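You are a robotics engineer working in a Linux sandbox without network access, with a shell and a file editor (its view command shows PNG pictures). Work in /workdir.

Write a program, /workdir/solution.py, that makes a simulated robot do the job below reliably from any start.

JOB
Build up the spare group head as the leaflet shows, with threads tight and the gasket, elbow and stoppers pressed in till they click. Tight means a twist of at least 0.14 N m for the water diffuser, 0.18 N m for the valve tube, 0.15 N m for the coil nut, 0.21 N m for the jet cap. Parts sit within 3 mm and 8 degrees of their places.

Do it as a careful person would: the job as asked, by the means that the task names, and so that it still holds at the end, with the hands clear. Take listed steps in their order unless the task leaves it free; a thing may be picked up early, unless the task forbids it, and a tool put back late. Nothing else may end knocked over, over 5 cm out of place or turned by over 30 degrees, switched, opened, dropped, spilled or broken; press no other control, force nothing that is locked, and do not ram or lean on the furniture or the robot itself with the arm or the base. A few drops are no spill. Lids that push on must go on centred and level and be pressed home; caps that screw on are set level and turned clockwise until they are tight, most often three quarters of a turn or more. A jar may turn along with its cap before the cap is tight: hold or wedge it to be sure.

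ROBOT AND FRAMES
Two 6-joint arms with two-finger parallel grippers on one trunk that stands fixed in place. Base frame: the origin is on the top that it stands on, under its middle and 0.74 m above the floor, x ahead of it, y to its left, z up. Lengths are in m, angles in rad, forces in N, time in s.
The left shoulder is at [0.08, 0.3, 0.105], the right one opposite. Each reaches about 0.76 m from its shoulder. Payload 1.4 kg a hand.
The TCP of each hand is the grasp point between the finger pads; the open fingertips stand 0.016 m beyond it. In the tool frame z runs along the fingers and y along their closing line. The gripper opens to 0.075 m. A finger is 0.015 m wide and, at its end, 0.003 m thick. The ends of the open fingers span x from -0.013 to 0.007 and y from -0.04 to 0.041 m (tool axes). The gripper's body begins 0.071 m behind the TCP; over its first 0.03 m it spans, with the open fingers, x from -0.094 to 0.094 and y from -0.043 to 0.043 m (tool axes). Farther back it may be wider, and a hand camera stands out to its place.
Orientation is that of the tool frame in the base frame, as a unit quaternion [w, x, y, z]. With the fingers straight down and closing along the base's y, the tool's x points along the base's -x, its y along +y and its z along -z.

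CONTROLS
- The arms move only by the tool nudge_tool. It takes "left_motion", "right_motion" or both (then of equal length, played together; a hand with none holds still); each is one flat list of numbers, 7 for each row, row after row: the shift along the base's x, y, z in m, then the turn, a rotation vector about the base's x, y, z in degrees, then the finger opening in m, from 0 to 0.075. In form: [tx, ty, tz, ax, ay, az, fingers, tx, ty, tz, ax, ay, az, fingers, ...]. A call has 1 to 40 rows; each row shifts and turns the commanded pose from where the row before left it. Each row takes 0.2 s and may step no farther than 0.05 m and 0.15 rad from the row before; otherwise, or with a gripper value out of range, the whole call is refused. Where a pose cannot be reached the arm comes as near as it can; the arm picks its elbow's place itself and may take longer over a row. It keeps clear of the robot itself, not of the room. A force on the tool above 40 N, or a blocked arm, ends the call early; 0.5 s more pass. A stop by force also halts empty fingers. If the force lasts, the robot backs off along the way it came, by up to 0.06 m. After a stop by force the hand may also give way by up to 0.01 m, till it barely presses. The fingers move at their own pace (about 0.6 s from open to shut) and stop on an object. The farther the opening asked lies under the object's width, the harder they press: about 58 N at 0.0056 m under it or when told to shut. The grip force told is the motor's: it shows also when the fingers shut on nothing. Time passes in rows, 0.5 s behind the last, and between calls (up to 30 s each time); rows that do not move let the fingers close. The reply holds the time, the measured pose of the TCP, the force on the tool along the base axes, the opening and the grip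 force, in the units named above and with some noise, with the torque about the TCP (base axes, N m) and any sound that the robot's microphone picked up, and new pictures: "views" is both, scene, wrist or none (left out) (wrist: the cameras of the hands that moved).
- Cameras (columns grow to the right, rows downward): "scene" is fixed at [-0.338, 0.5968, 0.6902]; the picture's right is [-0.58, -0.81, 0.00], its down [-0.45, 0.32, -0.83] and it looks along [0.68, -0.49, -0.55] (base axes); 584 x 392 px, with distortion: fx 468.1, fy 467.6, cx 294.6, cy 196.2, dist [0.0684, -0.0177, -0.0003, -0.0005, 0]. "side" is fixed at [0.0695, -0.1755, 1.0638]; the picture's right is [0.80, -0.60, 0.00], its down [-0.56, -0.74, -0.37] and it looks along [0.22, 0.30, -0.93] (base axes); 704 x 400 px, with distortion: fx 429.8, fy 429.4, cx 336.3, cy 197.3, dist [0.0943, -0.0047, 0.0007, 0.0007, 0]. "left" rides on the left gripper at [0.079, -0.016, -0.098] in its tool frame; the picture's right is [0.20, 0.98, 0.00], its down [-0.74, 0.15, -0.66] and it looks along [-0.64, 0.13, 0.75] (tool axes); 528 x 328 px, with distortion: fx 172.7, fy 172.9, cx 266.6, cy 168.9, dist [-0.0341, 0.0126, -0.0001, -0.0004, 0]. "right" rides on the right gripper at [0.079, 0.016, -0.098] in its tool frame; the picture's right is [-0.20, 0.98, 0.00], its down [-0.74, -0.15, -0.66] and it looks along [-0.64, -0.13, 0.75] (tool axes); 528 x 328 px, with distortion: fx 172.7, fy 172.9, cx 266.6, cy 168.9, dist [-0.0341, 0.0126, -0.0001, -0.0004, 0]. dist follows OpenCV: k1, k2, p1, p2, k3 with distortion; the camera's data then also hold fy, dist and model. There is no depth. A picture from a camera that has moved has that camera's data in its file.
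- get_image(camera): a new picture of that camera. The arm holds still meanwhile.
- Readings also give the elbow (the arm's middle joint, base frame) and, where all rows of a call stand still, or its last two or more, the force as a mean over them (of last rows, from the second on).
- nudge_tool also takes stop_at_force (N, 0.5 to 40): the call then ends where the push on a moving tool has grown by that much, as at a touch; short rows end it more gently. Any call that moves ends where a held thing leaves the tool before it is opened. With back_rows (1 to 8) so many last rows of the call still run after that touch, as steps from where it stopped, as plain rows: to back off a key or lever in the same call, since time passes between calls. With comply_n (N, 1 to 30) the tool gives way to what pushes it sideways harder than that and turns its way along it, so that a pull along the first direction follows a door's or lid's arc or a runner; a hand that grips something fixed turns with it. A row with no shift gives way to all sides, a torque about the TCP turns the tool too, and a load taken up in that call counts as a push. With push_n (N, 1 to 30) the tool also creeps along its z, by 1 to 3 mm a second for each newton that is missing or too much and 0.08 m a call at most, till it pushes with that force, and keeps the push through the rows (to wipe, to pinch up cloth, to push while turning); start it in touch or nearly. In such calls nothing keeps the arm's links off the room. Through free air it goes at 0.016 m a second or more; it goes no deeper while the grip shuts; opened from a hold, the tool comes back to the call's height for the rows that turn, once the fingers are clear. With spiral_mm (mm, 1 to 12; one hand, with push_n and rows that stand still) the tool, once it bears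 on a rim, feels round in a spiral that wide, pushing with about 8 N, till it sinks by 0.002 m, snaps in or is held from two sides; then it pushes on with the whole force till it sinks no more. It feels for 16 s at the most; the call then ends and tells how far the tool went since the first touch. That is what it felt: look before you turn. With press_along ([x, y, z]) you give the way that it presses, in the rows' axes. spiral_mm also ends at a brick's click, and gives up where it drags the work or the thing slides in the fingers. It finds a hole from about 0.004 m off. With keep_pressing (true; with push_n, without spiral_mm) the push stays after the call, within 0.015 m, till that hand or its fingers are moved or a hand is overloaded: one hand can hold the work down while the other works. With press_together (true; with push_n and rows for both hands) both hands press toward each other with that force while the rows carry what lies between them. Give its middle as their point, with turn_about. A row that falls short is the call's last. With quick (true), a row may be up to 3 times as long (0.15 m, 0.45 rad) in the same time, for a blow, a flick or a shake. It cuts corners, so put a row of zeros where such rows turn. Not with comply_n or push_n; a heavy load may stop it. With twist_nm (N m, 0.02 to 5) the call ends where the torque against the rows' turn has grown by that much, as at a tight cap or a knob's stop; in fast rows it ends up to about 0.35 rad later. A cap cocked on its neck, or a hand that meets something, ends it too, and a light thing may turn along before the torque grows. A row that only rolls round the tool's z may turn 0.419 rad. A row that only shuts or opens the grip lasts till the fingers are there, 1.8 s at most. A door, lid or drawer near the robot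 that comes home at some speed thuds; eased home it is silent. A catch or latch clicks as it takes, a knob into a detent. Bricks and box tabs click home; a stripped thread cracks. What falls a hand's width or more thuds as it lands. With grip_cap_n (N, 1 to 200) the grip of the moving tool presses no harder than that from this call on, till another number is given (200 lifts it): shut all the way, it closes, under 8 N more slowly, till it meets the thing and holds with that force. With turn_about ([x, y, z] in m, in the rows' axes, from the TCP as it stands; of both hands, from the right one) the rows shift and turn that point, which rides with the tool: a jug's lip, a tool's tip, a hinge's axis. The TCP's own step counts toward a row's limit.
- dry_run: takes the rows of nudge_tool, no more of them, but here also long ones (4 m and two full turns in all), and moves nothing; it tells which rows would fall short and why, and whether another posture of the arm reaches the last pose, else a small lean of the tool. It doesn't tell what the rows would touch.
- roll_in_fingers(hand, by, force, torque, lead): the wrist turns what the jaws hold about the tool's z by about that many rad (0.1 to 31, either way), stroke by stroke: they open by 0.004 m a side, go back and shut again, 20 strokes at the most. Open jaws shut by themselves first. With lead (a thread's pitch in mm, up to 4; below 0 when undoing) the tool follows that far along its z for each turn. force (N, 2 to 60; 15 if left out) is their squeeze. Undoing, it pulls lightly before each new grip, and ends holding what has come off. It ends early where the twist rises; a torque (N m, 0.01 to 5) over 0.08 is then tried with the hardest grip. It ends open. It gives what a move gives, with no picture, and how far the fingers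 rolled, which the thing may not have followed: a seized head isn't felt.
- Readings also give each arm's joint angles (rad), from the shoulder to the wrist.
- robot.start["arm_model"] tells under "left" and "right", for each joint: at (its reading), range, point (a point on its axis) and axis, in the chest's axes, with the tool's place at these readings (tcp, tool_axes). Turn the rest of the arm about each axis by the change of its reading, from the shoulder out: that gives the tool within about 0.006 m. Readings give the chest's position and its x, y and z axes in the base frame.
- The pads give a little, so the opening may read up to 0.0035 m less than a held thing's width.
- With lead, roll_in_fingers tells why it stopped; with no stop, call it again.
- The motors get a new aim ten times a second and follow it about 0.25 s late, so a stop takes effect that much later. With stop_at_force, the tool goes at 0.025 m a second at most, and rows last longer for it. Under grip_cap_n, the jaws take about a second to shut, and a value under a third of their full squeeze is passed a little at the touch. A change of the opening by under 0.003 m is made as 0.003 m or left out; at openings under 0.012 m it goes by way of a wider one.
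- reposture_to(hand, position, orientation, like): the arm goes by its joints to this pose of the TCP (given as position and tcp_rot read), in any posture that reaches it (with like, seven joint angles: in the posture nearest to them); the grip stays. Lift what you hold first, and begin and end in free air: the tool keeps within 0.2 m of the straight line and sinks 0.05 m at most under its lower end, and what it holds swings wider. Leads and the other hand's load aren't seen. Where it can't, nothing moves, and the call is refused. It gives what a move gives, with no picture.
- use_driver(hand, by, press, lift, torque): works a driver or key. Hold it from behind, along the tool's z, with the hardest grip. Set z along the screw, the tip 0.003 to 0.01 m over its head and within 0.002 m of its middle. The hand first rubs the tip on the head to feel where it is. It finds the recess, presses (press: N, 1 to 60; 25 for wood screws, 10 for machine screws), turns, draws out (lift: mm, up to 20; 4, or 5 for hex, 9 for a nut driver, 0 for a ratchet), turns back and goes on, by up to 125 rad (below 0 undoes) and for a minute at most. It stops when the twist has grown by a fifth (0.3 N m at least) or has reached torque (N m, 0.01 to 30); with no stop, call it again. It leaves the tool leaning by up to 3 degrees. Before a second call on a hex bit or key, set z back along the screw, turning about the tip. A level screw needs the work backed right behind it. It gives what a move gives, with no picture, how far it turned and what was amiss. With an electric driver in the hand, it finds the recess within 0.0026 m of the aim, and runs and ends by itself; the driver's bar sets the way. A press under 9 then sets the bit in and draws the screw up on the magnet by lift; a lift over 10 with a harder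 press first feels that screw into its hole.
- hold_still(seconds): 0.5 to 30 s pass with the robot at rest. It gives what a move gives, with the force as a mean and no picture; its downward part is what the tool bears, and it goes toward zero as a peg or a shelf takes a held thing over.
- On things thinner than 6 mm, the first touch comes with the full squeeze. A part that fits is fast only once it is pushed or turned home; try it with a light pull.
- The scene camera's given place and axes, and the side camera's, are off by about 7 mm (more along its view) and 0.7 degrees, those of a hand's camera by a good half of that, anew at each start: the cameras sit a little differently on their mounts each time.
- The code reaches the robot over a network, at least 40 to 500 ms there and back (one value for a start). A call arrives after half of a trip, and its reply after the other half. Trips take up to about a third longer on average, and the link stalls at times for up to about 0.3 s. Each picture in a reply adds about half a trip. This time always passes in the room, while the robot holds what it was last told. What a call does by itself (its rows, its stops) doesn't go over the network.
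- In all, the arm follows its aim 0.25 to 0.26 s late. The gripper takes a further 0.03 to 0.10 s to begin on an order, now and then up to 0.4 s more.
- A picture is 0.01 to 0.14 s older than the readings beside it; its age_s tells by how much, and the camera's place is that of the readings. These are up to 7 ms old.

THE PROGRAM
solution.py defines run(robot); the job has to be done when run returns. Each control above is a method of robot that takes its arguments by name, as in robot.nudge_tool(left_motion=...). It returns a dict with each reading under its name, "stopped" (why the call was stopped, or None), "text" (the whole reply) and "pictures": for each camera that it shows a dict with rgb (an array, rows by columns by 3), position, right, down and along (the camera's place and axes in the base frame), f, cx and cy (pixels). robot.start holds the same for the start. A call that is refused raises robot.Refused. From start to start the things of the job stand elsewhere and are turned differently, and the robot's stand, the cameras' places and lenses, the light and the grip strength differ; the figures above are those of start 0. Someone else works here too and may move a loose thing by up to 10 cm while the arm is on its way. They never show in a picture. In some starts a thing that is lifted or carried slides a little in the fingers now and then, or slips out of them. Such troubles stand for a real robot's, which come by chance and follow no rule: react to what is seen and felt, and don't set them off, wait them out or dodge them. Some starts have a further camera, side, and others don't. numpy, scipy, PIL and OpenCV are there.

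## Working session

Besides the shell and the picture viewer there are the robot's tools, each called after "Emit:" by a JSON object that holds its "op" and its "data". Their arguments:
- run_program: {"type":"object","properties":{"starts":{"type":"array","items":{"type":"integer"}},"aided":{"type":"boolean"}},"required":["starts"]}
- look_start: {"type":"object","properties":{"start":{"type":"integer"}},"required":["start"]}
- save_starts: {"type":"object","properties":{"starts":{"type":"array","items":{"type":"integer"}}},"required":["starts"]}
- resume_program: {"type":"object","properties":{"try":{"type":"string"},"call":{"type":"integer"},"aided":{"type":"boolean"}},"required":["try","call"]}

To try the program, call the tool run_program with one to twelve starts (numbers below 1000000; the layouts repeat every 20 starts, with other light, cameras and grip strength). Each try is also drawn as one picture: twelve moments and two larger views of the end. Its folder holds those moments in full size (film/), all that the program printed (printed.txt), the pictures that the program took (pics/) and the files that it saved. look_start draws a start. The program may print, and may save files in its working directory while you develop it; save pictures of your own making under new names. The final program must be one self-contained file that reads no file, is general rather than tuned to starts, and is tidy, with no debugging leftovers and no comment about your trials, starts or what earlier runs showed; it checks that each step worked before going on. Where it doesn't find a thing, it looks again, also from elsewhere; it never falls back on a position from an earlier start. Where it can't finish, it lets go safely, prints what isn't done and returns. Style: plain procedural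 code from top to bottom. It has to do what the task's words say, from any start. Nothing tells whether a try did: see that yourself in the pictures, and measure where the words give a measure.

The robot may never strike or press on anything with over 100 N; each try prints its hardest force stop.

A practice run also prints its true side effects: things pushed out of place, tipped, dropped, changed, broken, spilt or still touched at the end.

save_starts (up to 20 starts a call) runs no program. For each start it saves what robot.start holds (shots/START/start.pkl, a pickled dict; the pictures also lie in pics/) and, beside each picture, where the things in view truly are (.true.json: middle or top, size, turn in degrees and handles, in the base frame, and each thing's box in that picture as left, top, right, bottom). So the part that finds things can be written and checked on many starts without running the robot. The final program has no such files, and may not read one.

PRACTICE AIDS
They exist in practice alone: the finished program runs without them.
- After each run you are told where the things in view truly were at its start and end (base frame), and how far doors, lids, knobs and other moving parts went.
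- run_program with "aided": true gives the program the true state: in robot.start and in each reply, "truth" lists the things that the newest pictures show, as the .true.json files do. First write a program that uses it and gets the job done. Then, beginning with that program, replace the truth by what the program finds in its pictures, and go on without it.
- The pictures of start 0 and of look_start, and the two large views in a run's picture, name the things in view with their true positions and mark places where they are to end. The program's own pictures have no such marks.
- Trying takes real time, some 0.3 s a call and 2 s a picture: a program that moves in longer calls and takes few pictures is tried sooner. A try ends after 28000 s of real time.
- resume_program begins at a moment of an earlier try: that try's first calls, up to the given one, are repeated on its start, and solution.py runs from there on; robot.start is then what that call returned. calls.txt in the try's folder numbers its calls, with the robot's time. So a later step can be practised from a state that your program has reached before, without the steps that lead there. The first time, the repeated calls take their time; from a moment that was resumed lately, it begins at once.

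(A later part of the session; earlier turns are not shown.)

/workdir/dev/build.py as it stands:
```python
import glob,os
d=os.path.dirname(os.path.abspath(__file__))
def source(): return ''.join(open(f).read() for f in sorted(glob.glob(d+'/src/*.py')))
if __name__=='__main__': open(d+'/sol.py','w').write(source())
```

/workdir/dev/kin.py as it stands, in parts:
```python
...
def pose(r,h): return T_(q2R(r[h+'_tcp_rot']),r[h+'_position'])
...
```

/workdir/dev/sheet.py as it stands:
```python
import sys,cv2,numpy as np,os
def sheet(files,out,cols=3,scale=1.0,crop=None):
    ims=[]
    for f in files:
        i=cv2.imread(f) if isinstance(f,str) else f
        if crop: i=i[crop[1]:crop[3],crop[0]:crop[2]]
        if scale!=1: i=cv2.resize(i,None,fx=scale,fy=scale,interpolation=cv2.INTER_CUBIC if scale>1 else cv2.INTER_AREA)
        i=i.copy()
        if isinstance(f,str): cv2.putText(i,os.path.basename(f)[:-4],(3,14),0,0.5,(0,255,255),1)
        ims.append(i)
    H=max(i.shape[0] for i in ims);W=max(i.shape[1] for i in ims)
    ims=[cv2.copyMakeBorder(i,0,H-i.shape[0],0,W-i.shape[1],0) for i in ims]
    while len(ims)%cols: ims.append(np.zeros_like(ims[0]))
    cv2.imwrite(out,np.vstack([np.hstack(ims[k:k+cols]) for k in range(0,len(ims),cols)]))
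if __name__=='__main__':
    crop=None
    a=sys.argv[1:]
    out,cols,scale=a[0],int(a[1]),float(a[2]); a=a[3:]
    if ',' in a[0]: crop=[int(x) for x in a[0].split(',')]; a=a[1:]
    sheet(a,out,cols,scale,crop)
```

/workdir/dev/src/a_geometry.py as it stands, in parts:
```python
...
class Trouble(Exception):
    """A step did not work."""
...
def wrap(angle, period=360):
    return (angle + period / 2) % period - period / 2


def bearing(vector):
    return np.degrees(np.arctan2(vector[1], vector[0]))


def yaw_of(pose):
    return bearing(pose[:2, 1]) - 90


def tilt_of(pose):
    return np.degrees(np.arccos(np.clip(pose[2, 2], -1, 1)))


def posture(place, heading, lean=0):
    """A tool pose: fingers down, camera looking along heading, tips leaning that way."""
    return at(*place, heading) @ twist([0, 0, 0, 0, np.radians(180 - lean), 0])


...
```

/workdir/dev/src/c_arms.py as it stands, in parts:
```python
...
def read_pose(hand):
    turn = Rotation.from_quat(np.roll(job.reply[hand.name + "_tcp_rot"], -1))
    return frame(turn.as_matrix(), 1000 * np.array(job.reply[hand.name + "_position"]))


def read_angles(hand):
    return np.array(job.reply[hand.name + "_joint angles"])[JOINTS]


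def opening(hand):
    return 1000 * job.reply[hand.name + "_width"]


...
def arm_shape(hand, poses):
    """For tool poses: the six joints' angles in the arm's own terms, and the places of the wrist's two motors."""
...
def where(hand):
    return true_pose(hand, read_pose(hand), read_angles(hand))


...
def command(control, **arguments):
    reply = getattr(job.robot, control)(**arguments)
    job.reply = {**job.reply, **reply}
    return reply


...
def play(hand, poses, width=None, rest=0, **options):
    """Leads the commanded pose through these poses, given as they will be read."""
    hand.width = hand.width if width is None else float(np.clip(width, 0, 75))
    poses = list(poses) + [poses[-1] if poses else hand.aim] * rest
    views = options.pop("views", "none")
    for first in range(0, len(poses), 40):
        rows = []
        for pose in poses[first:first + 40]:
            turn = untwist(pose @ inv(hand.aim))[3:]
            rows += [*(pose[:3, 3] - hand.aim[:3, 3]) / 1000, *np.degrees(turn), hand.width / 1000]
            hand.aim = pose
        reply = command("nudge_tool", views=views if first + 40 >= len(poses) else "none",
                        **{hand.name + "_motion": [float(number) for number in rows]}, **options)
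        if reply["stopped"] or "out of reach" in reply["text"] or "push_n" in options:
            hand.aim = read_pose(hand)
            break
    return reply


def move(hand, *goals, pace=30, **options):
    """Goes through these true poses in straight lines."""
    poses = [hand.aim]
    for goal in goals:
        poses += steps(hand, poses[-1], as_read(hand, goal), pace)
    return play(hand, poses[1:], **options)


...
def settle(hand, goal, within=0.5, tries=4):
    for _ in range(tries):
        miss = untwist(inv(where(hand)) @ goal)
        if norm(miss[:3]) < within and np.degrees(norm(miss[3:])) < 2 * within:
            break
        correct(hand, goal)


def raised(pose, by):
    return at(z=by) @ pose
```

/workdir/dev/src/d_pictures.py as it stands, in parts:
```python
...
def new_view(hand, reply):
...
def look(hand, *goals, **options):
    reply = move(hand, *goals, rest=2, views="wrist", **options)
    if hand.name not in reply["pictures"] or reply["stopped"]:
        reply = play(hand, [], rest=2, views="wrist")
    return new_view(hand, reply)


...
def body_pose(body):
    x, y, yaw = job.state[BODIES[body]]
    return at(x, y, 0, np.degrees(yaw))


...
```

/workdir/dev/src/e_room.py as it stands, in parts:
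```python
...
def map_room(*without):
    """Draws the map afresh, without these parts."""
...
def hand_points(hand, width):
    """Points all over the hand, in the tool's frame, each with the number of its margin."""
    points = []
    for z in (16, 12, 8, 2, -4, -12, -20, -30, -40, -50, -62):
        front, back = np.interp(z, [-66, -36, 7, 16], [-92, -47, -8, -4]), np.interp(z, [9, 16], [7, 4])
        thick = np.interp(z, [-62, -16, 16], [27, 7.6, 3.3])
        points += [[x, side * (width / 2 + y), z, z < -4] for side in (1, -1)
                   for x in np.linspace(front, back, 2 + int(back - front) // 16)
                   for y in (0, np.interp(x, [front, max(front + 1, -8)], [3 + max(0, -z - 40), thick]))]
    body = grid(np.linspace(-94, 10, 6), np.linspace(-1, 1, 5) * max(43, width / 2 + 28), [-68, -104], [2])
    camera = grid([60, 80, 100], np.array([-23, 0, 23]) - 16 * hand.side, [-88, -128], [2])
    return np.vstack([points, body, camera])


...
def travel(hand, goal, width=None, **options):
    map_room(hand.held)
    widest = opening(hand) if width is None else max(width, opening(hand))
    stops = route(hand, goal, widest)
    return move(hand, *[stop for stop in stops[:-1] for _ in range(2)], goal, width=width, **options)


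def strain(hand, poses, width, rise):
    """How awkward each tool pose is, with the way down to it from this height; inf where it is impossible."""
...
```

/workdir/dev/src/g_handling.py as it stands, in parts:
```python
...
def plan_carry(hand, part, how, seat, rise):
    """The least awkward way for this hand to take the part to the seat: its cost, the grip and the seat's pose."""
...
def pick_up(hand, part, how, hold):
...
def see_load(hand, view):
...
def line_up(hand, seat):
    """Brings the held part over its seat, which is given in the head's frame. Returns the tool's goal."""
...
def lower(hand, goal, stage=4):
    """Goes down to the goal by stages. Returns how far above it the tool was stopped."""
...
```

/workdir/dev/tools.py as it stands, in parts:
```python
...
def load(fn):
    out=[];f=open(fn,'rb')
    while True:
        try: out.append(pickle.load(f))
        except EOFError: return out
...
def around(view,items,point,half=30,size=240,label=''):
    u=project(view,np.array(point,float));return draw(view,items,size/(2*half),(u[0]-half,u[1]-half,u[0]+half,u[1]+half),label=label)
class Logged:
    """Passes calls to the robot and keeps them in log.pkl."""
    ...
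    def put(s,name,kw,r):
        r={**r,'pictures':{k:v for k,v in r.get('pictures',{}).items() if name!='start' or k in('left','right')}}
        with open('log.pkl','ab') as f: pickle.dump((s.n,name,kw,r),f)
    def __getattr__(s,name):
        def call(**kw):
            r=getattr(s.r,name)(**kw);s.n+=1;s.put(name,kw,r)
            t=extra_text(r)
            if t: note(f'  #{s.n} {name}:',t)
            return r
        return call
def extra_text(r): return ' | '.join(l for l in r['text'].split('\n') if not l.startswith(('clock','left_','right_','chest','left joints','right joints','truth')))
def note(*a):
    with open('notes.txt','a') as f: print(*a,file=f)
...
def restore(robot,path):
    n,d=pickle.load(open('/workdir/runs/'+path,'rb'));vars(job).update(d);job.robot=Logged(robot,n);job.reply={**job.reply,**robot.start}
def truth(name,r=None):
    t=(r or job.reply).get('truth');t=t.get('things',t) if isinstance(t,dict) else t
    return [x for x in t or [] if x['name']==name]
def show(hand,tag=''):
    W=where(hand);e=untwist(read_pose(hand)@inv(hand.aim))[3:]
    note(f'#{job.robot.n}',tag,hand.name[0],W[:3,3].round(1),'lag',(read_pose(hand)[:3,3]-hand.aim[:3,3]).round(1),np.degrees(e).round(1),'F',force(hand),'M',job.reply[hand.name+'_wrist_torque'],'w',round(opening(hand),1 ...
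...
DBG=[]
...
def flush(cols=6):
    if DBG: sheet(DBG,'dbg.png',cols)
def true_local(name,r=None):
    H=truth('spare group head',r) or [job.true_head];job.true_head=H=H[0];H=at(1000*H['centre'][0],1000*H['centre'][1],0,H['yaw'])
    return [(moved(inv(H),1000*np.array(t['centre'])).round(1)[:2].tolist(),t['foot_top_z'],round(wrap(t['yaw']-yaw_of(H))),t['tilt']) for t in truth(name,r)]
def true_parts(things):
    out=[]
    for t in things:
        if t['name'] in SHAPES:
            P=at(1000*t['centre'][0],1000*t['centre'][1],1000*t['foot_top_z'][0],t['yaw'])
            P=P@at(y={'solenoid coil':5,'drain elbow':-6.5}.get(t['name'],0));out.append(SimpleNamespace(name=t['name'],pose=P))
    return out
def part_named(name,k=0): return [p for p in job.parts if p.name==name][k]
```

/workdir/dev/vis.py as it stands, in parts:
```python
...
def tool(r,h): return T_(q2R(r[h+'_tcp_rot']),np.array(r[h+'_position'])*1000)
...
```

```bash
cd /workdir/dev; python3 - <<'E'
s=open('tools.py').read()
s=s.replace("""            r=getattr(s.r,name)(**kw);s.n+=1;s.put(name,kw,r)
""","""            snap(s.n);r=getattr(s.r,name)(**kw);s.n+=1;s.put(name,kw,r)
            for h in(job.left,job.right): h.last_aim=h.aim;h.last_width=h.width
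""")
s+='''
def snap(n):
    d={k:v for k,v in vars(job).items() if k not in('robot','views','heights','ground')};d['reply']={k:v for k,v in job.reply.items() if k!='pictures'}
    with open('snaps.pkl','ab') as f: pickle.dump((n,d),f)
    if hasattr(job,'ground') and not os.path.exists('ground.pkl'): pickle.dump(job.ground,open('ground.pkl','wb'))
def resume(robot,run,n):
    """State just before call n+1 of that run."""
    run=glob.glob('/workdir/runs/%03d_*'%run)[0];d=dict(load(run+'/snaps.pkl'))[n];vars(job).update(d)
    if os.path.exists(run+'/ground.pkl'): job.ground=pickle.load(open(run+'/ground.pkl','rb'))
    for h in(job.left,job.right):
        h.aim,h.width=getattr(h,'last_aim',h.aim),getattr(h,'last_width',h.width)
        if job.reply.get('stopped'): h.aim=read_pose(h)
    job.robot=Logged(robot,n);job.reply={**job.reply,**robot.start};return job.left,job.right
'''
open('tools.py','w').write(s)
s=open('src/e_room.py').read()
s=s.replace("front, back = np.interp(z, [-66, -36, 7, 16], [-92, -47, -8, -4]), np.interp(z, [9, 16], [7, 4])","front = np.interp(z, [-66, -36, 7], [-92, -47, -7.5])")
s=s.replace("np.linspace(front, back, 2 + int(back - front) // 16)","np.linspace(front, 7.5, 3 - int(front) // 20)")
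open('src/e_room.py','w').write(s)
E
cat > /workdir/solution.py <<'E'
import sys; sys.path.insert(0,'/workdir/dev')
from tools import *
def run(robot):
    restore(robot,'011_start0/cp_cal.pkl');L,R=job.left,job.right
    for h in(L,R): h.last_aim=h.aim;h.last_width=h.width
    try:
      for sq in(15,15,30):
        name,how=LEAFLET[0];part=part_named(name);map_room(part)
        cost,hold,seat=plan_carry(L,part,how,body_pose('head')@how.seat,20)
        g=part.pose@at(-1.5,1)@hold;travel(L,raised(g,40),42);move(L,g,pace=8);settle(L,g)
        play(L,[],0,rest=6,grip_cap_n=sq);show(L,'grip')
        for k in range(7):
            play(L,[raised(L.aim,3)]);show(L,'lift');note(truth(name)[0]['foot_top_z'])
        v=look(L);DBG.append(around(v,[],v.tool[:3,3],45,300))
        move(L,g,pace=5);play(L,[],42,rest=3);move(L,raised(g,40))
    finally: flush()
E
cat > /workdir/dev/n.sh <<'E'
#!/bin/bash
cd /workdir/runs; d=$(ls -d [0-9]*|tail -1); echo $d; cat $d/printed.txt; cut -c1-${1:-190} $d/notes.txt; cp $d/dbg.png /tmp/a.png 2>/dev/null
E
chmod +x /workdir/dev/n.sh
```

```text
(no output)
```

Emit:
{"op": "resume_program", "data": {"try": "011_start0", "call": 16, "aided": true}}

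```text
start 0: the program ran to its end; ended at 122 s after 54 calls; force stops 1, the hardest at 42 N; side effects: none; picture: runs/012_start0/film.png
truly, at the start (base frame, m): spare group head middle [0.276, 0.053, 0.028], turned -164.0 degrees; shower cup middle [0.253, 0.437, 0.016], turned -90.0 degrees; valve seal middle [0.243, 0.36, 0.02], turned -90.0 degrees; valve plunger middle [0.298, 0.504, 0.014], turned 43.0 degrees; solenoid coil middle [0.354, 0.325, 0.024], turned -90.0 degrees; coil washer middle [0.246, -0.117, 0.019], turned -90.0 degrees; flow jet middle [0.286, -0.18, 0.017], turned 25.0 degrees; jet strainer middle [0.315, -0.344, 0.011], turned 28.0 degrees; copper ring middle [0.356, -0.18, 0.019], turned -90.0 degrees; water diffuser middle [0.246, 0.303, 0.012], turned -90.0 degrees; blue gasket middle [0.343, 0.433, 0.01], turned -90.0 degrees; valve tube middle [0.301, 0.3, 0.041], turned -90.0 degrees; coil nut middle [0.301, -0.117, 0.011], turned -90.0 degrees; drain elbow middle [0.358, -0.117, 0.017], turned -90.0 degrees; jet cap middle [0.365, -0.236, 0.019], turned 144.0 degrees; red stopper middle [0.272, -0.241, 0.016], turned -131.0 degrees
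truly, at the end (base frame, m): spare group head middle [0.276, 0.053, 0.028], turned -164.0 degrees; shower cup middle [0.253, 0.438, 0.016], turned -90.0 degrees; valve seal middle [0.243, 0.361, 0.02], turned -90.0 degrees; valve plunger middle [0.298, 0.504, 0.014], turned 43.0 degrees; solenoid coil middle [0.354, 0.326, 0.024], turned -90.0 degrees; coil washer middle [0.246, -0.117, 0.019], turned -90.0 degrees; flow jet middle [0.286, -0.18, 0.017], turned 25.0 degrees; jet strainer middle [0.315, -0.344, 0.011], turned 28.0 degrees; copper ring middle [0.356, -0.18, 0.019], turned -90.0 degrees; water diffuser middle [0.245, 0.315, 0.012], turned -89.0 degrees; blue gasket middle [0.343, 0.434, 0.01], turned -90.0 degrees; valve tube middle [0.302, 0.302, 0.041], turned -88.0 degrees; coil nut middle [0.301, -0.117, 0.011], turned -90.0 degrees; drain elbow middle [0.358, -0.117, 0.017], turned -90.0 degrees; jet cap middle [0.365, -0.236, 0.019], turned 144.0 degrees; red stopper middle [0.272, -0.241, 0.016], turned -131.0 degrees
```

```bash
/workdir/dev/n.sh
```

```text
012_start0
#23 grip l [247.6 304.6  24. ] lag [ 2.9 -2.6  1.1] [ 0.   0.  -0.2] F [-0.7 -0.7  0.3] M [0.01, -0.02, 0.01] w 29.4 14.7
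#24 lift l [245.7 304.9  25.2] lag [ 1.  -2.3 -0.7] [-0.1  0.4 -0.2] F [-0.5  0.2 -0.6] M [0.0, -0.02, 0.03] w 29.4 15.0
[0.007, 0.018]
#25 lift l [245.8 305.   27.4] lag [ 1.1 -2.3 -1.5] [ 0.   0.3 -0.2] F [-0.3  0.5 -0.5] M [0.0, -0.02, -0.02] w 29.4 14.8
[0.009, 0.021]
#26 lift l [247.  304.8  30.6] lag [ 2.2 -2.4 -1.3] [ 0.   0.3 -0.2] F [-0.4  0.4 -1.5] M [-0.01, -0.04, 0.0] w 29.4 14.2
[0.012, 0.024]
#27 lift l [246.3 304.6  33.9] lag [ 1.5 -2.6 -1. ] [-0.1  0.2 -0.4] F [ 0.  -0.6 -1.1] M [-0.02, -0.03, -0.03] w 29.4 14.9
[0.016, 0.027]
#28 lift l [247.  305.1  37.1] lag [ 2.1 -2.1 -0.7] [ 0.   0.3 -0.2] F [ 0.3 -0.5  0.4] M [0.01, 0.0, 0.03] w 30.0 0.0
[0.006, 0.018]
  #29 nudge_tool: stopped in row 1 (left hand): the held thing left the tool; the commanded pose is now the measured one
#29 lift l [247.7 304.9  39.4] lag [0. 0. 0.] [ 0.  0. -0.] F [ 0.2 -0.4  0.4] M [0.0, 0.0, -0.02] w 0.0 20.4
[0.006, 0.018]
#30 lift l [248.3 305.1  41.7] lag [ 0.6  0.3 -0.7] [ 0.  0. -0.] F [ 1.4 -0.2  0.6] M [0.01, 0.01, 0.03] w 0.0 19.8
[0.006, 0.018]
#41 grip l [246.  311.8  28.1] lag [ 2.9  4.5 35.2] [ 2.3 -0.9 -0. ] F [-0.3 -0.7 35.9] M [0.39, 0.0, 0.0] w 22.6 14.1
#42 lift l [245.9 311.9  28.2] lag [ 2.8  4.6 32.3] [ 2.3 -0.9 -0. ] F [ 1.3 -3.2 33.2] M [0.43, 0.05, 0.03] w 22.6 14.1
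[0.006, 0.018]
#43 lift l [245.9 311.9  28.4] lag [ 2.8  4.5 29.5] [ 2.3 -0.9 -0. ] F [-0.1 -2.9 29.9] M [0.41, 0.04, -0.01] w 22.4 13.4
[0.006, 0.018]
#44 lift l [247.  312.3  29.3] lag [ 3.9  4.9 27.4] [ 2.2 -1.2 -0. ] F [ 1.1 -2.6 26.8] M [0.34, 0.01, 0.0] w 22.2 12.8
[0.006, 0.018]
#45 lift l [247.9 312.   30.6] lag [ 4.8  4.6 25.7] [ 2.2 -1.6 -0. ] F [ 0.4 -1.2 25.7] M [0.33, 0.01, -0.04] w 22.1 11.5
[0.006, 0.018]
#46 lift l [248.5 311.8  31.3] lag [ 5.4  4.4 23.4] [ 2.1 -1.8 -0. ] F [-0.1 -0.7 23.9] M [0.29, 0.03, -0.04] w 21.8 10.4
[0.006, 0.018]
#47 lift l [249.5 308.8  31.9] lag [ 6.4  1.4 21.1] [ 0.8 -2.  -0.2] F [ 1.3  1.  18.7] M [-0.02, 0.02, 0.0] w 13.2 0.0
[0.006, 0.018]
#48 lift l [249.5 308.3  32.1] lag [ 6.4  0.9 18.3] [ 0.4 -2.  -0.2] F [ 2.1 -1.4 17.5] M [0.01, 0.1, 0.02] w 1.8 31.9
[0.006, 0.018]
  #58 nudge_tool: stops so far: 1, the hardest at 42 N | stopped in row 1 (left hand): the force on the tool passed its limit at 42 N (the readings are from after the stop); the commanded po
  #59 nudge_tool: stops so far: 1, the hardest at 42 N
#59 grip l [245.4 305.8  32.6] lag [ 3.   2.  -0.7] [ 0.5 -0.9 -0.3] F [ 0.3 -0.5  4.9] M [0.01, 0.04, -0.03] w 0.8 6.4
  #60 nudge_tool: stops so far: 1, the hardest at 42 N
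#60 lift l [245.3 306.1  32.8] lag [ 2.9  2.3 -3.5] [ 0.5 -0.9 -0.2] F [0.4 0.2 1.7] M [0.03, 0.04, 0.0] w 0.8 6.8
[0.006, 0.018]
  #61 nudge_tool: stops so far: 1, the hardest at 42 N
#61 lift l [243.3 306.2  33.4] lag [ 0.9  2.3 -5.9] [ 0.5 -0.4 -0.3] F [-1.3 -0.1 -1. ] M [0.03, 0.05, 0.03] w 0.8 6.4
[0.006, 0.018]
  #62 nudge_tool: stops so far: 1, the hardest at 42 N
#62 lift l [243.7 306.   36.1] lag [ 1.2  2.2 -6.2] [ 0.5 -0.2 -0.3] F [ 0.5 -0.5 -0.4] M [0.03, 0.01, 0.03] w 0.8 6.0
[0.006, 0.018]
  #63 nudge_tool: stops so far: 1, the hardest at 42 N
#63 lift l [243.7 305.5  38.1] lag [ 1.2  1.7 -7.2] [ 0.5 -0.2 -0.3] F [-0.8  1.3 -1.3] M [0.02, 0.03, 0.01] w 0.8 6.4
[0.006, 0.018]
  #64 nudge_tool: stops so far: 1, the hardest at 42 N
#64 lift l [243.6 305.8  41.1] lag [ 1.   2.  -7.2] [ 0.5 -0.2 -0.2] F [ 0.2 -0.8 -0.4] M [0.05, 0.04, -0.03] w 0.8 6.2
[0.006, 0.018]
  #65 nudge_tool: stops so far: 1, the hardest at 42 N
#65 lift l [244.4 306.   44.8] lag [ 1.8  2.2 -6.4] [ 0.5 -0.3 -0.2] F [ 0.7  0.  -0.3] M [0.0, 0.04, -0.01] w 0.8 6.0
[0.006, 0.018]
  #66 nudge_tool: stops so far: 1, the hardest at 42 N
#66 lift l [243.3 306.3  47.6] lag [ 0.7  2.4 -6.6] [ 0.5 -0.2 -0.1] F [-0.7 -0.8 -1.4] M [0.0, 0.03, -0.02] w 0.8 6.3
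[0.006, 0.018]
  #67 nudge_tool: stops so far: 1, the hardest at 42 N
  #68 nudge_tool: stops so far: 1, the hardest at 42 N
  #69 nudge_tool: stops so far: 1, the hardest at 42 N
  #70 nudge_tool: stops so far: 1, the hardest at 42 N
```

```bash
cd /workdir/dev; python3 - <<'E'
s=open('src/c_arms.py').read()
s=s.replace('''        if reply["stopped"] or "out of reach" in reply["text"] or "push_n" in options:
            hand.aim = read_pose(hand)
            break
''','''        if reply["stopped"] or "out of reach" in reply["text"] or "push_n" in options:
            hand.aim = read_pose(hand)
            if not {"push_n", "stop_at_force", "twist_nm"} & set(options):
                raise Trouble(reply["stopped"] or "the %s arm fell short" % hand.name)
            break
''')
open('src/c_arms.py','w').write(s)
s=open('src/d_pictures.py').read()
s=s.replace('''    reply = move(hand, *goals, rest=2, views="wrist", **options)
    if hand.name not in reply["pictures"] or reply["stopped"]:
        reply = play(hand, [], rest=2, views="wrist")
    return new_view(hand, reply)
''','''    return new_view(hand, move(hand, *goals, rest=2, views="wrist", **options))
''')
open('src/d_pictures.py','w').write(s)
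s=open('tools.py').read()
s=s.replace("'right joints','truth')","'right joints','truth','stops so far')")
s+='''
def cheat_find(part):
    t=[p for p in true_parts(truth(part.name))];t=min(t,key=lambda p:norm(p.pose[:3,3]-part.pose[:3,3]));part.pose=t.pose
def take(hand,k):
    name,how=LEAFLET[k];part=part_named(name,k==15);up=how.entry-how.seat[2,3]+3
    for attempt in range(3):
        try:
            map_room(part);cost,hold,seat=plan_carry(hand,part,how,body_pose('head')@how.seat,up+10)
            note(name,'cost %.1f lean %.0f'%(cost,180-tilt_of(hold)))
            pick_up(hand,part,how,hold)
            travel(hand,raised(seat,up+15)@inv(part.grip));move(hand,raised(seat,up)@inv(part.grip),pace=8)
            goal=line_up(hand,raised(inv(body_pose('head'))@seat,up));note('over',job.robot.n,true_local(name))
            return part,how,raised(goal,-up)
        except Trouble as t:
            note('TROUBLE',t);hand.held=None;look(hand,raised(where(hand),25),width=60);cheat_find(part)
def release(hand,part,how,rise=35):
    part.pose=where(hand)@part.grip
    play(hand,[],min(75,opening(hand)+7),rest=3);hand.held=None;note('open',true_local(part.name))
    v=look(hand,raised(where(hand),rise),pace=10);note('left',job.robot.n,true_local(part.name));DBG.append(around(v,[],part.pose[:3,3],45,260,'left'))
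'''
open('tools.py','w').write(s)
E
cat > /workdir/solution.py <<'E'
import sys; sys.path.insert(0,'/workdir/dev')
from tools import *
def run(robot):
    restore(robot,'011_start0/cp_cal.pkl');L,R=job.left,job.right
    for h in(L,R): h.last_aim=h.aim;h.last_width=h.width
    try:
        part,how,goal=take(L,0)
        note('gap',lower(L,raised(goal,-3)));v=look(L);see_load(L,v);note(job.robot.n,true_local(part.name))
    finally: flush()
E
```

```text
(no output)
```

Emit:
{"op": "resume_program", "data": {"try": "011_start0", "call": 16, "aided": true}}

```text
start 0: the program ran to its end; ended at 90 s after 34 calls; force stops 0; side effects: group diffuser is still touched; picture: runs/013_start0/film.png
truly, at the start (base frame, m): spare group head middle [0.276, 0.053, 0.028], turned -164.0 degrees; shower cup middle [0.253, 0.437, 0.016], turned -90.0 degrees; valve seal middle [0.243, 0.36, 0.02], turned -90.0 degrees; valve plunger middle [0.298, 0.504, 0.014], turned 43.0 degrees; solenoid coil middle [0.354, 0.325, 0.024], turned -90.0 degrees; coil washer middle [0.246, -0.117, 0.019], turned -90.0 degrees; flow jet middle [0.286, -0.18, 0.017], turned 25.0 degrees; jet strainer middle [0.315, -0.344, 0.011], turned 28.0 degrees; copper ring middle [0.356, -0.18, 0.019], turned -90.0 degrees; water diffuser middle [0.246, 0.303, 0.012], turned -90.0 degrees; blue gasket middle [0.343, 0.433, 0.01], turned -90.0 degrees; valve tube middle [0.301, 0.3, 0.041], turned -90.0 degrees; coil nut middle [0.301, -0.117, 0.011], turned -90.0 degrees; drain elbow middle [0.358, -0.117, 0.017], turned -90.0 degrees; jet cap middle [0.365, -0.236, 0.019], turned 144.0 degrees; red stopper middle [0.272, -0.241, 0.016], turned -131.0 degrees
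truly, at the end (base frame, m): spare group head middle [0.276, 0.053, 0.028], turned -164.0 degrees; shower cup middle [0.253, 0.437, 0.016], turned -90.0 degrees; valve seal middle [0.243, 0.36, 0.02], turned -90.0 degrees; valve plunger middle [0.298, 0.504, 0.014], turned 43.0 degrees; solenoid coil middle [0.354, 0.325, 0.024], turned -90.0 degrees; coil washer middle [0.246, -0.117, 0.019], turned -90.0 degrees; flow jet middle [0.286, -0.18, 0.017], turned 25.0 degrees; jet strainer middle [0.315, -0.344, 0.011], turned 28.0 degrees; copper ring middle [0.356, -0.18, 0.019], turned -90.0 degrees; water diffuser middle [0.345, 0.073, 0.054], turned 177.0 degrees; blue gasket middle [0.343, 0.433, 0.01], turned -90.0 degrees; valve tube middle [0.301, 0.3, 0.041], turned -90.0 degrees; coil nut middle [0.301, -0.117, 0.011], turned -90.0 degrees; drain elbow middle [0.358, -0.117, 0.017], turned -90.0 degrees; jet cap middle [0.365, -0.236, 0.019], turned 144.0 degrees; red stopper middle [0.272, -0.241, 0.016], turned -131.0 degrees
```

```bash
/workdir/dev/n.sh
```

```text
013_start0
water diffuser cost 0.7 lean 0
  pick water diffuser match 0.54 n 89 at [246.9 306.   12. ] yaw -90 tilt 0.0 truth ([0.246, 0.303, 0.012], -90.0, 0)
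  pick water diffuser match 0.54 n 100 at [247.1 304.9  11.8] yaw -90 tilt 0.1 truth ([0.246, 0.303, 0.012], -90.0, 0)
  low water diffuser match 0.48 n 108 at [247.6 304.9  12.1] yaw -90 tilt 0.1 truth ([0.246, 0.303, 0.012], -90.0, 0)
#31 gripped l [246.1 305.5  23.4] lag [ 3.  -1.8  2.2] [ 0.1  0.1 -0.3] F [ 0.3 -0.1  0.5] M [0.01, 0.0, 0.03] w 29.5 11.0
  held water diffuser match 0.46 n 75 at [249.5 304.6  44.8] yaw -90 tilt 1.4 truth ([0.248, 0.303, 0.045], -90.0, 1)
  grip [-1.42  0.57 17.6 ] was [-0.71  0.   17.89]
  head [-0.48 -0.2   0.94]
  held water diffuser match 0.41 n 75 at [346.2  70.5  66.5] yaw -184 tilt 0.3 truth ([0.345, 0.072, 0.067], 176.0, 1)
  grip [-1.21  0.41 17.43] was [-1.42  0.   17.6 ]
  miss [ 0.47  3.07 -2.56]
  head [-0.56  0.05  0.88]
  held water diffuser match 0.38 n 77 at [346.9  73.5  65.5] yaw -184 tilt 0.6 truth ([0.345, 0.074, 0.066], 176.0, 1)
  grip [-1.06  0.46 17.2 ] was [-1.21  0.   17.43]
  miss [-0.29 -0.04 -1.55]
over 45 [([-73.1, -0.9], [0.057, 0.068], -20, 0)]
#46 lower l [347.1  75.2  70.3] lag [ 2.8 -2.2  0.7] [ 0.2 -0.2 -0.2] F [ 1.9 -1.1  0.3] M [-0.01, 0.0, -0.01] w 29.5 11.6
#47 lower l [346.7  74.7  67.6] lag [ 3.1 -2.3  1.9] [-0.1 -0.2 -0.3] F [ 1.1 -1.2  0.1] M [-0.01, 0.02, 0.0] w 29.5 11.4
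#48 lower l [346.6  74.2  64.3] lag [ 3.3 -3.   2.6] [-0.6 -0.4 -0.3] F [ 0.6 -0.5  1.1] M [0.03, 0.01, -0.01] w 29.5 11.1
#49 lower l [346.6  73.8  64.1] lag [ 3.4 -4.   6.4] [-0.9 -0.4 -0.1] F [ 0.3 -0.8  2.9] M [-0.01, -0.05, -0.04] w 29.5 11.4
gap 5.315909171254823
  held water diffuser match 0.46 n 75 at [346.8  72.6  53.5] yaw -184 tilt 0.5 truth ([0.345, 0.073, 0.054], 177.0, 0)
  grip [-1.23  0.44 16.81] was [-1.06  0.   17.2 ]
50 [([-71.8, -0.2], [0.048, 0.059], -19, 0)]
```

View /tmp/a.png

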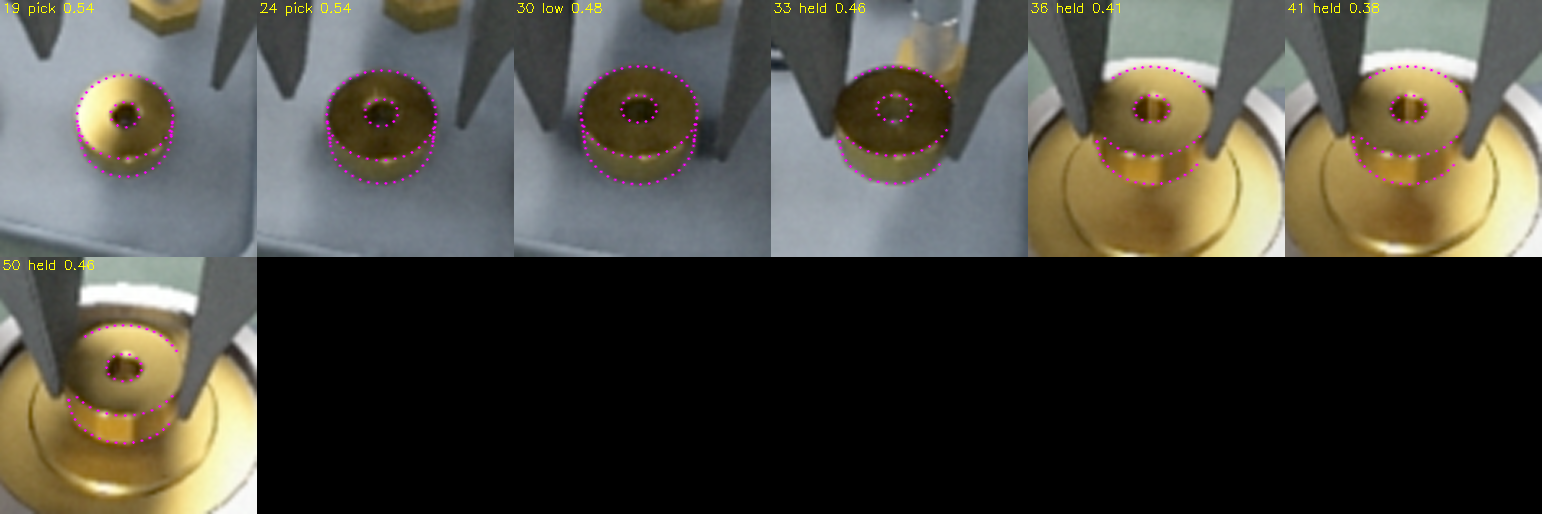

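```bash
cat > /workdir/solution.py <<'E'
import sys; sys.path.insert(0,'/workdir/dev')
from tools import *
def run(robot):
    L,R=resume(robot,13,49);h=L;part=h.held
    try:
        note(np.degrees(read_angles(h)))
        for k in range(4):
            r=command('roll_in_fingers',hand='left',by=3.0,force=15,torque=0.2,lead=1.5);h.aim=read_pose(h)
            show(h,'rolled');note(np.degrees(read_angles(h)),true_local(part.name),r['clock'],[k for k in r if not k.startswith(('left_','right_'))])
            if 'twist' in str(r['stopped']): break
        v=look(h,width=opening(h));DBG.append(around(v,[],v.tool[:3,3],45,300));note(true_local(part.name))
    finally: flush()
E
```

```text
(no output)
```

Emit:
{"op": "resume_program", "data": {"try": "013_start0", "call": 49, "aided": true}}

```text
start 0: the program ran to its end; ended at 191 s after 5 calls; force stops 0; side effects: group base is still touched; picture: runs/014_start0/film.png
truly, at the start (base frame, m): spare group head middle [0.276, 0.053, 0.028], turned -164.0 degrees; shower cup middle [0.253, 0.437, 0.016], turned -90.0 degrees; valve seal middle [0.243, 0.36, 0.02], turned -90.0 degrees; valve plunger middle [0.298, 0.504, 0.014], turned 43.0 degrees; solenoid coil middle [0.354, 0.325, 0.024], turned -90.0 degrees; coil washer middle [0.246, -0.117, 0.019], turned -90.0 degrees; flow jet middle [0.286, -0.18, 0.017], turned 25.0 degrees; jet strainer middle [0.315, -0.344, 0.011], turned 28.0 degrees; copper ring middle [0.356, -0.18, 0.019], turned -90.0 degrees; water diffuser middle [0.246, 0.303, 0.012], turned -90.0 degrees; blue gasket middle [0.343, 0.433, 0.01], turned -90.0 degrees; valve tube middle [0.301, 0.3, 0.041], turned -90.0 degrees; coil nut middle [0.301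, -0.117, 0.011], turned -90.0 degrees; drain elbow middle [0.358, -0.117, 0.017], turned -90.0 degrees; jet cap middle [0.365, -0.236, 0.019], turned 144.0 degrees; red stopper middle [0.272, -0.241, 0.016], turned -131.0 degrees
truly, at the end (base frame, m): spare group head middle [0.276, 0.053, 0.028], turned -164.0 degrees; shower cup middle [0.253, 0.437, 0.016], turned -90.0 degrees; valve seal middle [0.243, 0.36, 0.02], turned -90.0 degrees; valve plunger middle [0.298, 0.504, 0.014], turned 43.0 degrees; solenoid coil middle [0.354, 0.325, 0.024], turned -90.0 degrees; coil washer middle [0.246, -0.117, 0.019], turned -90.0 degrees; flow jet middle [0.286, -0.18, 0.017], turned 25.0 degrees; jet strainer middle [0.315, -0.344, 0.011], turned 28.0 degrees; copper ring middle [0.356, -0.18, 0.019], turned -90.0 degrees; water diffuser middle [0.345, 0.073, 0.051], turned -133.0 degrees; blue gasket middle [0.343, 0.433, 0.01], turned -90.0 degrees; valve tube middle [0.301, 0.3, 0.041], turned -90.0 degrees; coil nut middle [0.301, -0.117, 0.011], turned -90.0 degrees; drain elbow middle [0.358, -0.117, 0.017], turned -90.0 degrees; jet cap middle [0.365, -0.236, 0.019], turned 144.0 degrees; red stopper middle [0.272, -0.241, 0.016], turned -131.0 degrees
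```

```bash
/workdir/dev/n.sh 600
```

```text
014_start0
[ 42.51  27.27  83.82  69.33  88.18 -48.99]
  #50 roll_in_fingers: fingers rolled: 3.002 | strokes: 3
#50 rolled l [346.8  74.2  60.9] lag [0. 0. 0.] [-0.  0. -0.] F [ 1.4 -0.3  0.3] M [0.0, -0.01, 0.03] w 45.4 0.0
[ 41.83  29.28  81.47  70.3   88.29 -40.68] [([-71.8, -0.2], [0.047, 0.059], 173, 0)] 113.1 ['stopped', 'text', 'clock', 'chest position', 'chest axes', 'fingers rolled', 'strokes', 'truth', 'pictures']
  #51 roll_in_fingers: fingers rolled: 3.002 | strokes: 3
#51 rolled l [346.1  73.4  59.4] lag [0. 0. 0.] [ 0. -0.  0.] F [0.  0.6 0.8] M [0.0, 0.01, -0.02] w 45.5 0.1
[ 40.91  30.88  79.58  71.22  87.72 -32.37] [([-71.8, -0.2], [0.047, 0.058], 5, 0)] 137.8 ['stopped', 'text', 'clock', 'chest position', 'chest axes', 'fingers rolled', 'strokes', 'truth', 'pictures']
  #52 roll_in_fingers: fingers rolled: 3.002 | strokes: 2
#52 rolled l [346.8  73.6  59.3] lag [0. 0. 0.] [ 0. -0.  0.] F [-0.1  0.6 -0.2] M [0.04, 0.03, 0.03] w 45.8 0.0
[ 43.6   23.89  89.73  68.41  87.32 -80.9 ] [([-71.8, -0.2], [0.046, 0.058], -158, 0)] 155.1 ['stopped', 'text', 'clock', 'chest position', 'chest axes', 'fingers rolled', 'strokes', 'truth', 'pictures']
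  #53 roll_in_fingers: fingers rolled: 3.002 | strokes: 3
#53 rolled l [347.2  74.3  59.3] lag [0. 0. 0.] [-0.  0. -0.] F [ 0.9 -0.4  0.4] M [0.03, 0.05, -0.03] w 66.2 0.1
[ 42.97  24.81  88.29  68.18  86.69 -72.48] [([-71.8, -0.2], [0.046, 0.057], 31, 0)] 189.6 ['stopped', 'text', 'clock', 'chest position', 'chest axes', 'fingers rolled', 'strokes', 'truth', 'pictures']
[([-71.8, -0.2], [0.046, 0.057], 31, 0)]
```

```bash
cat > /workdir/solution.py <<'E'
import sys; sys.path.insert(0,'/workdir/dev')
from tools import *
def run(robot):
    L,R=resume(robot,14,53);h=L;part=h.held;h.aim=read_pose(h)
    c=[346.6,74.0,61.8];rad=bearing(np.array(c[:2])-h.base)
    def tq(): return job.reply['left_wrist_torque'][2]
    try:
        move(h,raised(where(h),3),width=37,pace=5)
        done=False
        for stroke in range(4):
            g=posture(c,rad+70);move(h,g,width=37);settle(h,g);play(h,[],0,rest=6,grip_cap_n=15);show(h,'grip')
            out=[]
            for k in range(14):
                a=h.aim;play(h,[a@at(yaw=5),a@at(yaw=10)]);out.append('%.2f/%.1f/%d'%(tq(),wrap(yaw_of(read_pose(h))-yaw_of(h.aim)),true_local(part.name)[0][2]))
            note(' '.join(out));note(true_local(part.name))
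            if abs(tq())>.15:
                for F in(25,40,58):
                    play(h,[h.aim@at(yaw=-8)]);play(h,[],0,rest=4,grip_cap_n=F);out=[]
                    for k in range(8):
                        a=h.aim;play(h,[a@at(yaw=3)]);out.append('%.2f/%.1f/%d'%(tq(),wrap(yaw_of(read_pose(h))-yaw_of(h.aim)),true_local(part.name)[0][2]))
                    note(F,job.reply['left_grasp_force'],' '.join(out))
                break
            play(h,[],37,rest=2)
        note(true_local(part.name))
    finally: flush()
E
```

```text
(no output)
```

Emit:
{"op": "resume_program", "data": {"try": "014_start0", "call": 53, "aided": true}}

```text
start 0: the program crashed; ended at 281 s after 79 calls; force stops 0; side effects: none; picture: runs/015_start0/film.png
truly, at the start (base frame, m): spare group head middle [0.276, 0.053, 0.028], turned -164.0 degrees; shower cup middle [0.253, 0.437, 0.016], turned -90.0 degrees; valve seal middle [0.243, 0.36, 0.02], turned -90.0 degrees; valve plunger middle [0.298, 0.504, 0.014], turned 43.0 degrees; solenoid coil middle [0.354, 0.325, 0.024], turned -90.0 degrees; coil washer middle [0.246, -0.117, 0.019], turned -90.0 degrees; flow jet middle [0.286, -0.18, 0.017], turned 25.0 degrees; jet strainer middle [0.315, -0.344, 0.011], turned 28.0 degrees; copper ring middle [0.356, -0.18, 0.019], turned -90.0 degrees; water diffuser middle [0.246, 0.303, 0.012], turned -90.0 degrees; blue gasket middle [0.343, 0.433, 0.01], turned -90.0 degrees; valve tube middle [0.301, 0.3, 0.041], turned -90.0 degrees; coil nut middle [0.301, -0.117, 0.011], turned -90.0 degrees; drain elbow middle [0.358, -0.117, 0.017], turned -90.0 degrees; jet cap middle [0.365, -0.236, 0.019], turned 144.0 degrees; red stopper middle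 [0.272, -0.241, 0.016], turned -131.0 degrees
truly, at the end (base frame, m): spare group head middle [0.276, 0.053, 0.028], turned -164.0 degrees; shower cup middle [0.253, 0.437, 0.016], turned -90.0 degrees; valve seal middle [0.243, 0.36, 0.02], turned -90.0 degrees; valve plunger middle [0.298, 0.504, 0.014], turned 43.0 degrees; solenoid coil middle [0.354, 0.325, 0.024], turned -90.0 degrees; coil washer middle [0.246, -0.117, 0.019], turned -90.0 degrees; flow jet middle [0.286, -0.18, 0.017], turned 25.0 degrees; jet strainer middle [0.315, -0.344, 0.011], turned 28.0 degrees; copper ring middle [0.356, -0.18, 0.019], turned -90.0 degrees; water diffuser middle [0.345, 0.073, 0.05], turned 177.0 degrees; blue gasket middle [0.343, 0.433, 0.01], turned -90.0 degrees; valve tube middle [0.301, 0.3, 0.041], turned -90.0 degrees; coil nut middle [0.301, -0.117, 0.011], turned -90.0 degrees; drain elbow middle [0.358, -0.117, 0.017], turned -90.0 degrees; jet cap middle [0.365, -0.236, 0.019], turned 144.0 degrees; red stopper middle [0.272, -0.241, 0.016], turned -131.0 degrees
Traceback (most recent call last):
  File "solution.py", line 20, in run
    a=h.aim;play(h,[a@at(yaw=3)]);out.append('%.2f/%.1f/%d'%(tq(),wrap(yaw_of(read_pose(h))-yaw_of(h.aim)),true_local(part.name)[0][2]))
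            ~~~~^^^^^^^^^^^^^^^^^
  File "/workdir/dev/src/c_arms.py", line 145, in play
    raise Trouble(reply["stopped"] or "the %s arm fell short" % hand.name)
tools.Trouble: stopped in row 1 (left hand): the held thing left the tool; the commanded pose is now the measured one
```

```bash
/workdir/dev/n.sh 600
```

```text
015_start0
Traceback (most recent call last):
  File "solution.py", line 20, in run
    a=h.aim;play(h,[a@at(yaw=3)]);out.append('%.2f/%.1f/%d'%(tq(),wrap(yaw_of(read_pose(h))-yaw_of(h.aim)),true_local(part.name)[0][2]))
            ~~~~^^^^^^^^^^^^^^^^^
  File "/workdir/dev/src/c_arms.py", line 145, in play
    raise Trouble(reply["stopped"] or "the %s arm fell short" % hand.name)
tools.Trouble: stopped in row 1 (left hand): the held thing left the tool; the commanded pose is now the measured one
#60 grip l [346.6  72.3  61. ] lag [ 1.6 -1.1  2.2] [0. 0. 0.] F [ 0.4  1.3 -0.2] M [0.04, 0.06, 0.0] w 28.7 15.3
0.05/0.4/22 0.00/0.8/12 0.03/0.4/2 0.04/0.6/-8 0.07/0.8/-18 0.04/0.7/-28 0.05/0.8/-38 0.08/0.6/-48 0.02/0.7/-58 0.04/0.6/-68 0.05/0.8/-78 0.09/0.6/-88 0.05/0.6/-98 0.03/0.7/-108
[([-71.8, -0.2], [0.045, 0.057], -108, 0)]
#81 grip l [347.4  73.4  63. ] lag [ 2.8 -0.6  2.7] [0.  0.  0.1] F [-0.8  0.4 -1.1] M [-0.03, -0.04, 0.0] w 29.4 10.2
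0.05/0.8/-117 0.04/0.7/-127 0.01/0.4/-137 0.04/0.4/-147 0.03/0.8/-157 0.07/0.6/-167 0.00/0.7/-177 0.04/0.6/173 0.07/0.8/163 0.04/0.5/153 0.05/0.5/143 0.05/0.9/133 0.02/0.6/123 0.06/0.8/113
[([-71.8, -0.2], [0.045, 0.056], 113, 0)]
#100 grip l [347.2  73.3  61.6] lag [ 2.  -1.7 -0.6] [ 0.5  0.1 -0.1] F [ 0.4  1.2 -0.3] M [-0.01, -0.05, 0.01] w 29.2 14.8
0.02/0.7/105 0.05/0.5/95 0.00/0.7/86 0.04/0.9/81 0.01/0.8/71 0.06/0.6/61 0.05/0.4/51 0.06/0.9/41 0.07/0.8/31 0.05/0.5/21 0.02/0.7/11 0.10/1.0/2 0.16/1.2/-7 0.24/1.5/-12
[([-71.8, -0.2], [0.044, 0.056], -12, 0)]
25 24.4 0.19/1.4/-12 0.28/1.9/-13 0.24/1.9/-15 0.21/2.0/-17 0.26/1.9/-19 0.33/2.0/-19 0.27/1.6/-19 0.13/1.2/-19
  #132 nudge_tool: stopped in row 1 (left hand): the held thing left the tool; the commanded pose is now the measured one
```

```bash
cat > /workdir/solution.py <<'E'
import sys; sys.path.insert(0,'/workdir/dev')
from tools import *
def run(robot):
    L,R=resume(robot,15,114);h=L;part=h.held
    c=[347,73.3,61.6];rad=bearing(np.array(c[:2])-h.base)
    def tq(): return job.reply['left_wrist_torque'][2]
    try:
        play(h,[],37,rest=2)
        g=posture(c,rad+40);move(h,g,width=37);settle(h,g);play(h,[],0,rest=6,grip_cap_n=200);show(h,'grip')
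        out=[]
        for k in range(30):
            a=h.aim;play(h,[a@at(yaw=3)]);out.append('%.2f/%.1f/%d'%(tq(),wrap(yaw_of(read_pose(h))-yaw_of(h.aim)),true_local(part.name)[0][2]))
        show(h)
    except Trouble as t: note(t)
    finally: note(' '.join(out));flush()
E
```

```text
(no output)
```

Emit:
{"op": "resume_program", "data": {"try": "015_start0", "call": 114, "aided": true}}

```text
start 0: the program ran to its end; ended at 289 s after 26 calls; force stops 0; side effects: none; picture: runs/016_start0/film.png
truly, at the start (base frame, m): spare group head middle [0.276, 0.053, 0.028], turned -164.0 degrees; shower cup middle [0.253, 0.437, 0.016], turned -90.0 degrees; valve seal middle [0.243, 0.36, 0.02], turned -90.0 degrees; valve plunger middle [0.298, 0.504, 0.014], turned 43.0 degrees; solenoid coil middle [0.354, 0.325, 0.024], turned -90.0 degrees; coil washer middle [0.246, -0.117, 0.019], turned -90.0 degrees; flow jet middle [0.286, -0.18, 0.017], turned 25.0 degrees; jet strainer middle [0.315, -0.344, 0.011], turned 28.0 degrees; copper ring middle [0.356, -0.18, 0.019], turned -90.0 degrees; water diffuser middle [0.246, 0.303, 0.012], turned -90.0 degrees; blue gasket middle [0.343, 0.433, 0.01], turned -90.0 degrees; valve tube middle [0.301, 0.3, 0.041], turned -90.0 degrees; coil nut middle [0.301, -0.117, 0.011], turned -90.0 degrees; drain elbow middle [0.358, -0.117, 0.017], turned -90.0 degrees; jet cap middle [0.365, -0.236, 0.019], turned 144.0 degrees; red stopper middle [0.272, -0.241, 0.016], turned -131.0 degrees
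truly, at the end (base frame, m): spare group head middle [0.276, 0.053, 0.028], turned -164.0 degrees; shower cup middle [0.253, 0.437, 0.016], turned -90.0 degrees; valve seal middle [0.243, 0.36, 0.02], turned -90.0 degrees; valve plunger middle [0.298, 0.504, 0.014], turned 43.0 degrees; solenoid coil middle [0.354, 0.325, 0.024], turned -90.0 degrees; coil washer middle [0.246, -0.117, 0.019], turned -90.0 degrees; flow jet middle [0.286, -0.18, 0.017], turned 25.0 degrees; jet strainer middle [0.315, -0.344, 0.011], turned 28.0 degrees; copper ring middle [0.356, -0.18, 0.019], turned -90.0 degrees; water diffuser middle [0.345, 0.073, 0.05], turned -171.0 degrees; blue gasket middle [0.343, 0.433, 0.01], turned -90.0 degrees; valve tube middle [0.301, 0.3, 0.041], turned -90.0 degrees; coil nut middle [0.301, -0.117, 0.011], turned -90.0 degrees; drain elbow middle [0.358, -0.117, 0.017], turned -90.0 degrees; jet cap middle [0.365, -0.236, 0.019], turned 144.0 degrees; red stopper middle [0.272, -0.241, 0.016], turned -131.0 degrees
```

```bash
/workdir/dev/n.sh 600; tail -3 /workdir/runs/016_start0/calls.txt | cut -c1-200;  sed -n 1,3p /workdir/runs/016_start0/calls.txt | cut -c1-200
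```

```text
016_start0
#120 grip l [347.5  72.9  61.3] lag [ 2.3 -0.5  1.1] [ 0.4 -0.2  0.1] F [ 0.7 -1.4 -0.3] M [0.19, 0.07, 0.02] w 28.8 58.0
  #140 nudge_tool: stopped in row 1 (left hand): the held thing left the tool; the commanded pose is now the measured one
stopped in row 1 (left hand): the held thing left the tool; the commanded pose is now the measured one
0.26/1.7/-13 0.16/1.9/-15 0.27/2.2/-18 0.29/2.5/-19 0.17/1.9/-19 0.12/1.5/-19 0.21/2.1/-19 0.55/3.2/-19 0.59/4.6/-19 0.72/5.3/-19 0.64/4.6/-19 0.54/4.0/-19 0.03/1.7/-19 0.15/1.4/-19 0.28/2.1/-19 0.34/2.7/-19 0.41/3.3/-19 -0.08/0.3/-12 0.05/0.5/-12
138 287.2 s nudge_tool
139 288.0 s nudge_tool
140 288.9 s nudge_tool
1 2.0 s nudge_tool
2 4.4 s nudge_tool
3 7.6 s nudge_tool
```

```bash
cd /workdir/dev; cat >> src/g_handling.py <<'E'

def twist_felt(hand, count=3):
    """The mean torque with which the hand is turning clockwise."""
    total = 0
    for _ in range(count):
        total += play(hand, [], rest=1)[hand.name + "_wrist_torque"][2]
    return total / count


def screw(hand, part, how, seat):
    """Turns a part that sits on its thread clockwise, stroke by stroke, until it is tight."""
    hold, width = posture([0, 0, how.hold], 90) @ at(z=how.depth - TIP), how.width + 10
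    period, stroke = how.turn or 10, 120
    map_room(part)
    centre, yaw = seat[:3, 3], yaw_of(part.pose)
    for count in range(20):
        yaws = yaw + np.arange(0, 360, period)
        sweeps = np.array([at(*centre, first - by) @ hold for first in yaws for by in range(0, stroke + 21, 20)])
        cost = strain(hand, sweeps, width, 0).reshape(len(yaws), -1).max(1)
        cost += np.abs(np.diff(arm_shape(hand, sweeps)[0][:, 5].reshape(len(yaws), -1))).max(1) * 100
        first = at(*centre, yaws[cost.argmin()]) @ hold
        move(hand, first, width=width)
        settle(hand, first, 0.7)
        play(hand, [], 0, rest=6, grip_cap_n=200)
        show(hand, 'grip')
        start = raised(hand.aim, -2)
        reply = play(hand, [start @ at(yaw=by) for by in np.arange(8, stroke + 1, 8)], twist_nm=0.15)
        show(hand, 'stroke')
        note(true_local(part.name))
        if reply["stopped"]:
            for _ in range(15):
                felt = twist_felt(hand)
                note('felt %.2f' % felt, true_local(part.name))
                if felt > 1.5 * how.torque + 0.08:
                    play(hand, [], width, rest=3)
                    return
                play(hand, [hand.aim @ at(yaw=2)])
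        yaw = yaw_of(where(hand) @ inv(hold))
        play(hand, [], width, rest=2)
    raise Trouble("the %s did not come tight" % part.name)

E
cat > /workdir/solution.py <<'E'
import sys; sys.path.insert(0,'/workdir/dev')
from tools import *
def run(robot):
    L,R=resume(robot,13,49);h=L;part=h.held;how=LEAFLET[0][1]
    try:
        part.pose=where(h)@part.grip;h.held=None;play(h,[],39,rest=3)
        screw(h,part,how,at(*part.pose[:2,3],44.4));part.pose=body_pose('head')@how.seat
        move(h,raised(where(h),35));note('DONE',job.robot.n,true_local(part.name))
        part,how,goal=take(L,1)
        note('gap',lower(L,raised(goal,-6)),job.robot.n);release(L,part,how)
        part,how,goal=take(L,2)
        note('gap',lower(L,raised(goal,-3)),job.robot.n);release(L,part,how)
    finally: flush()
E
```

```text
(no output)
```

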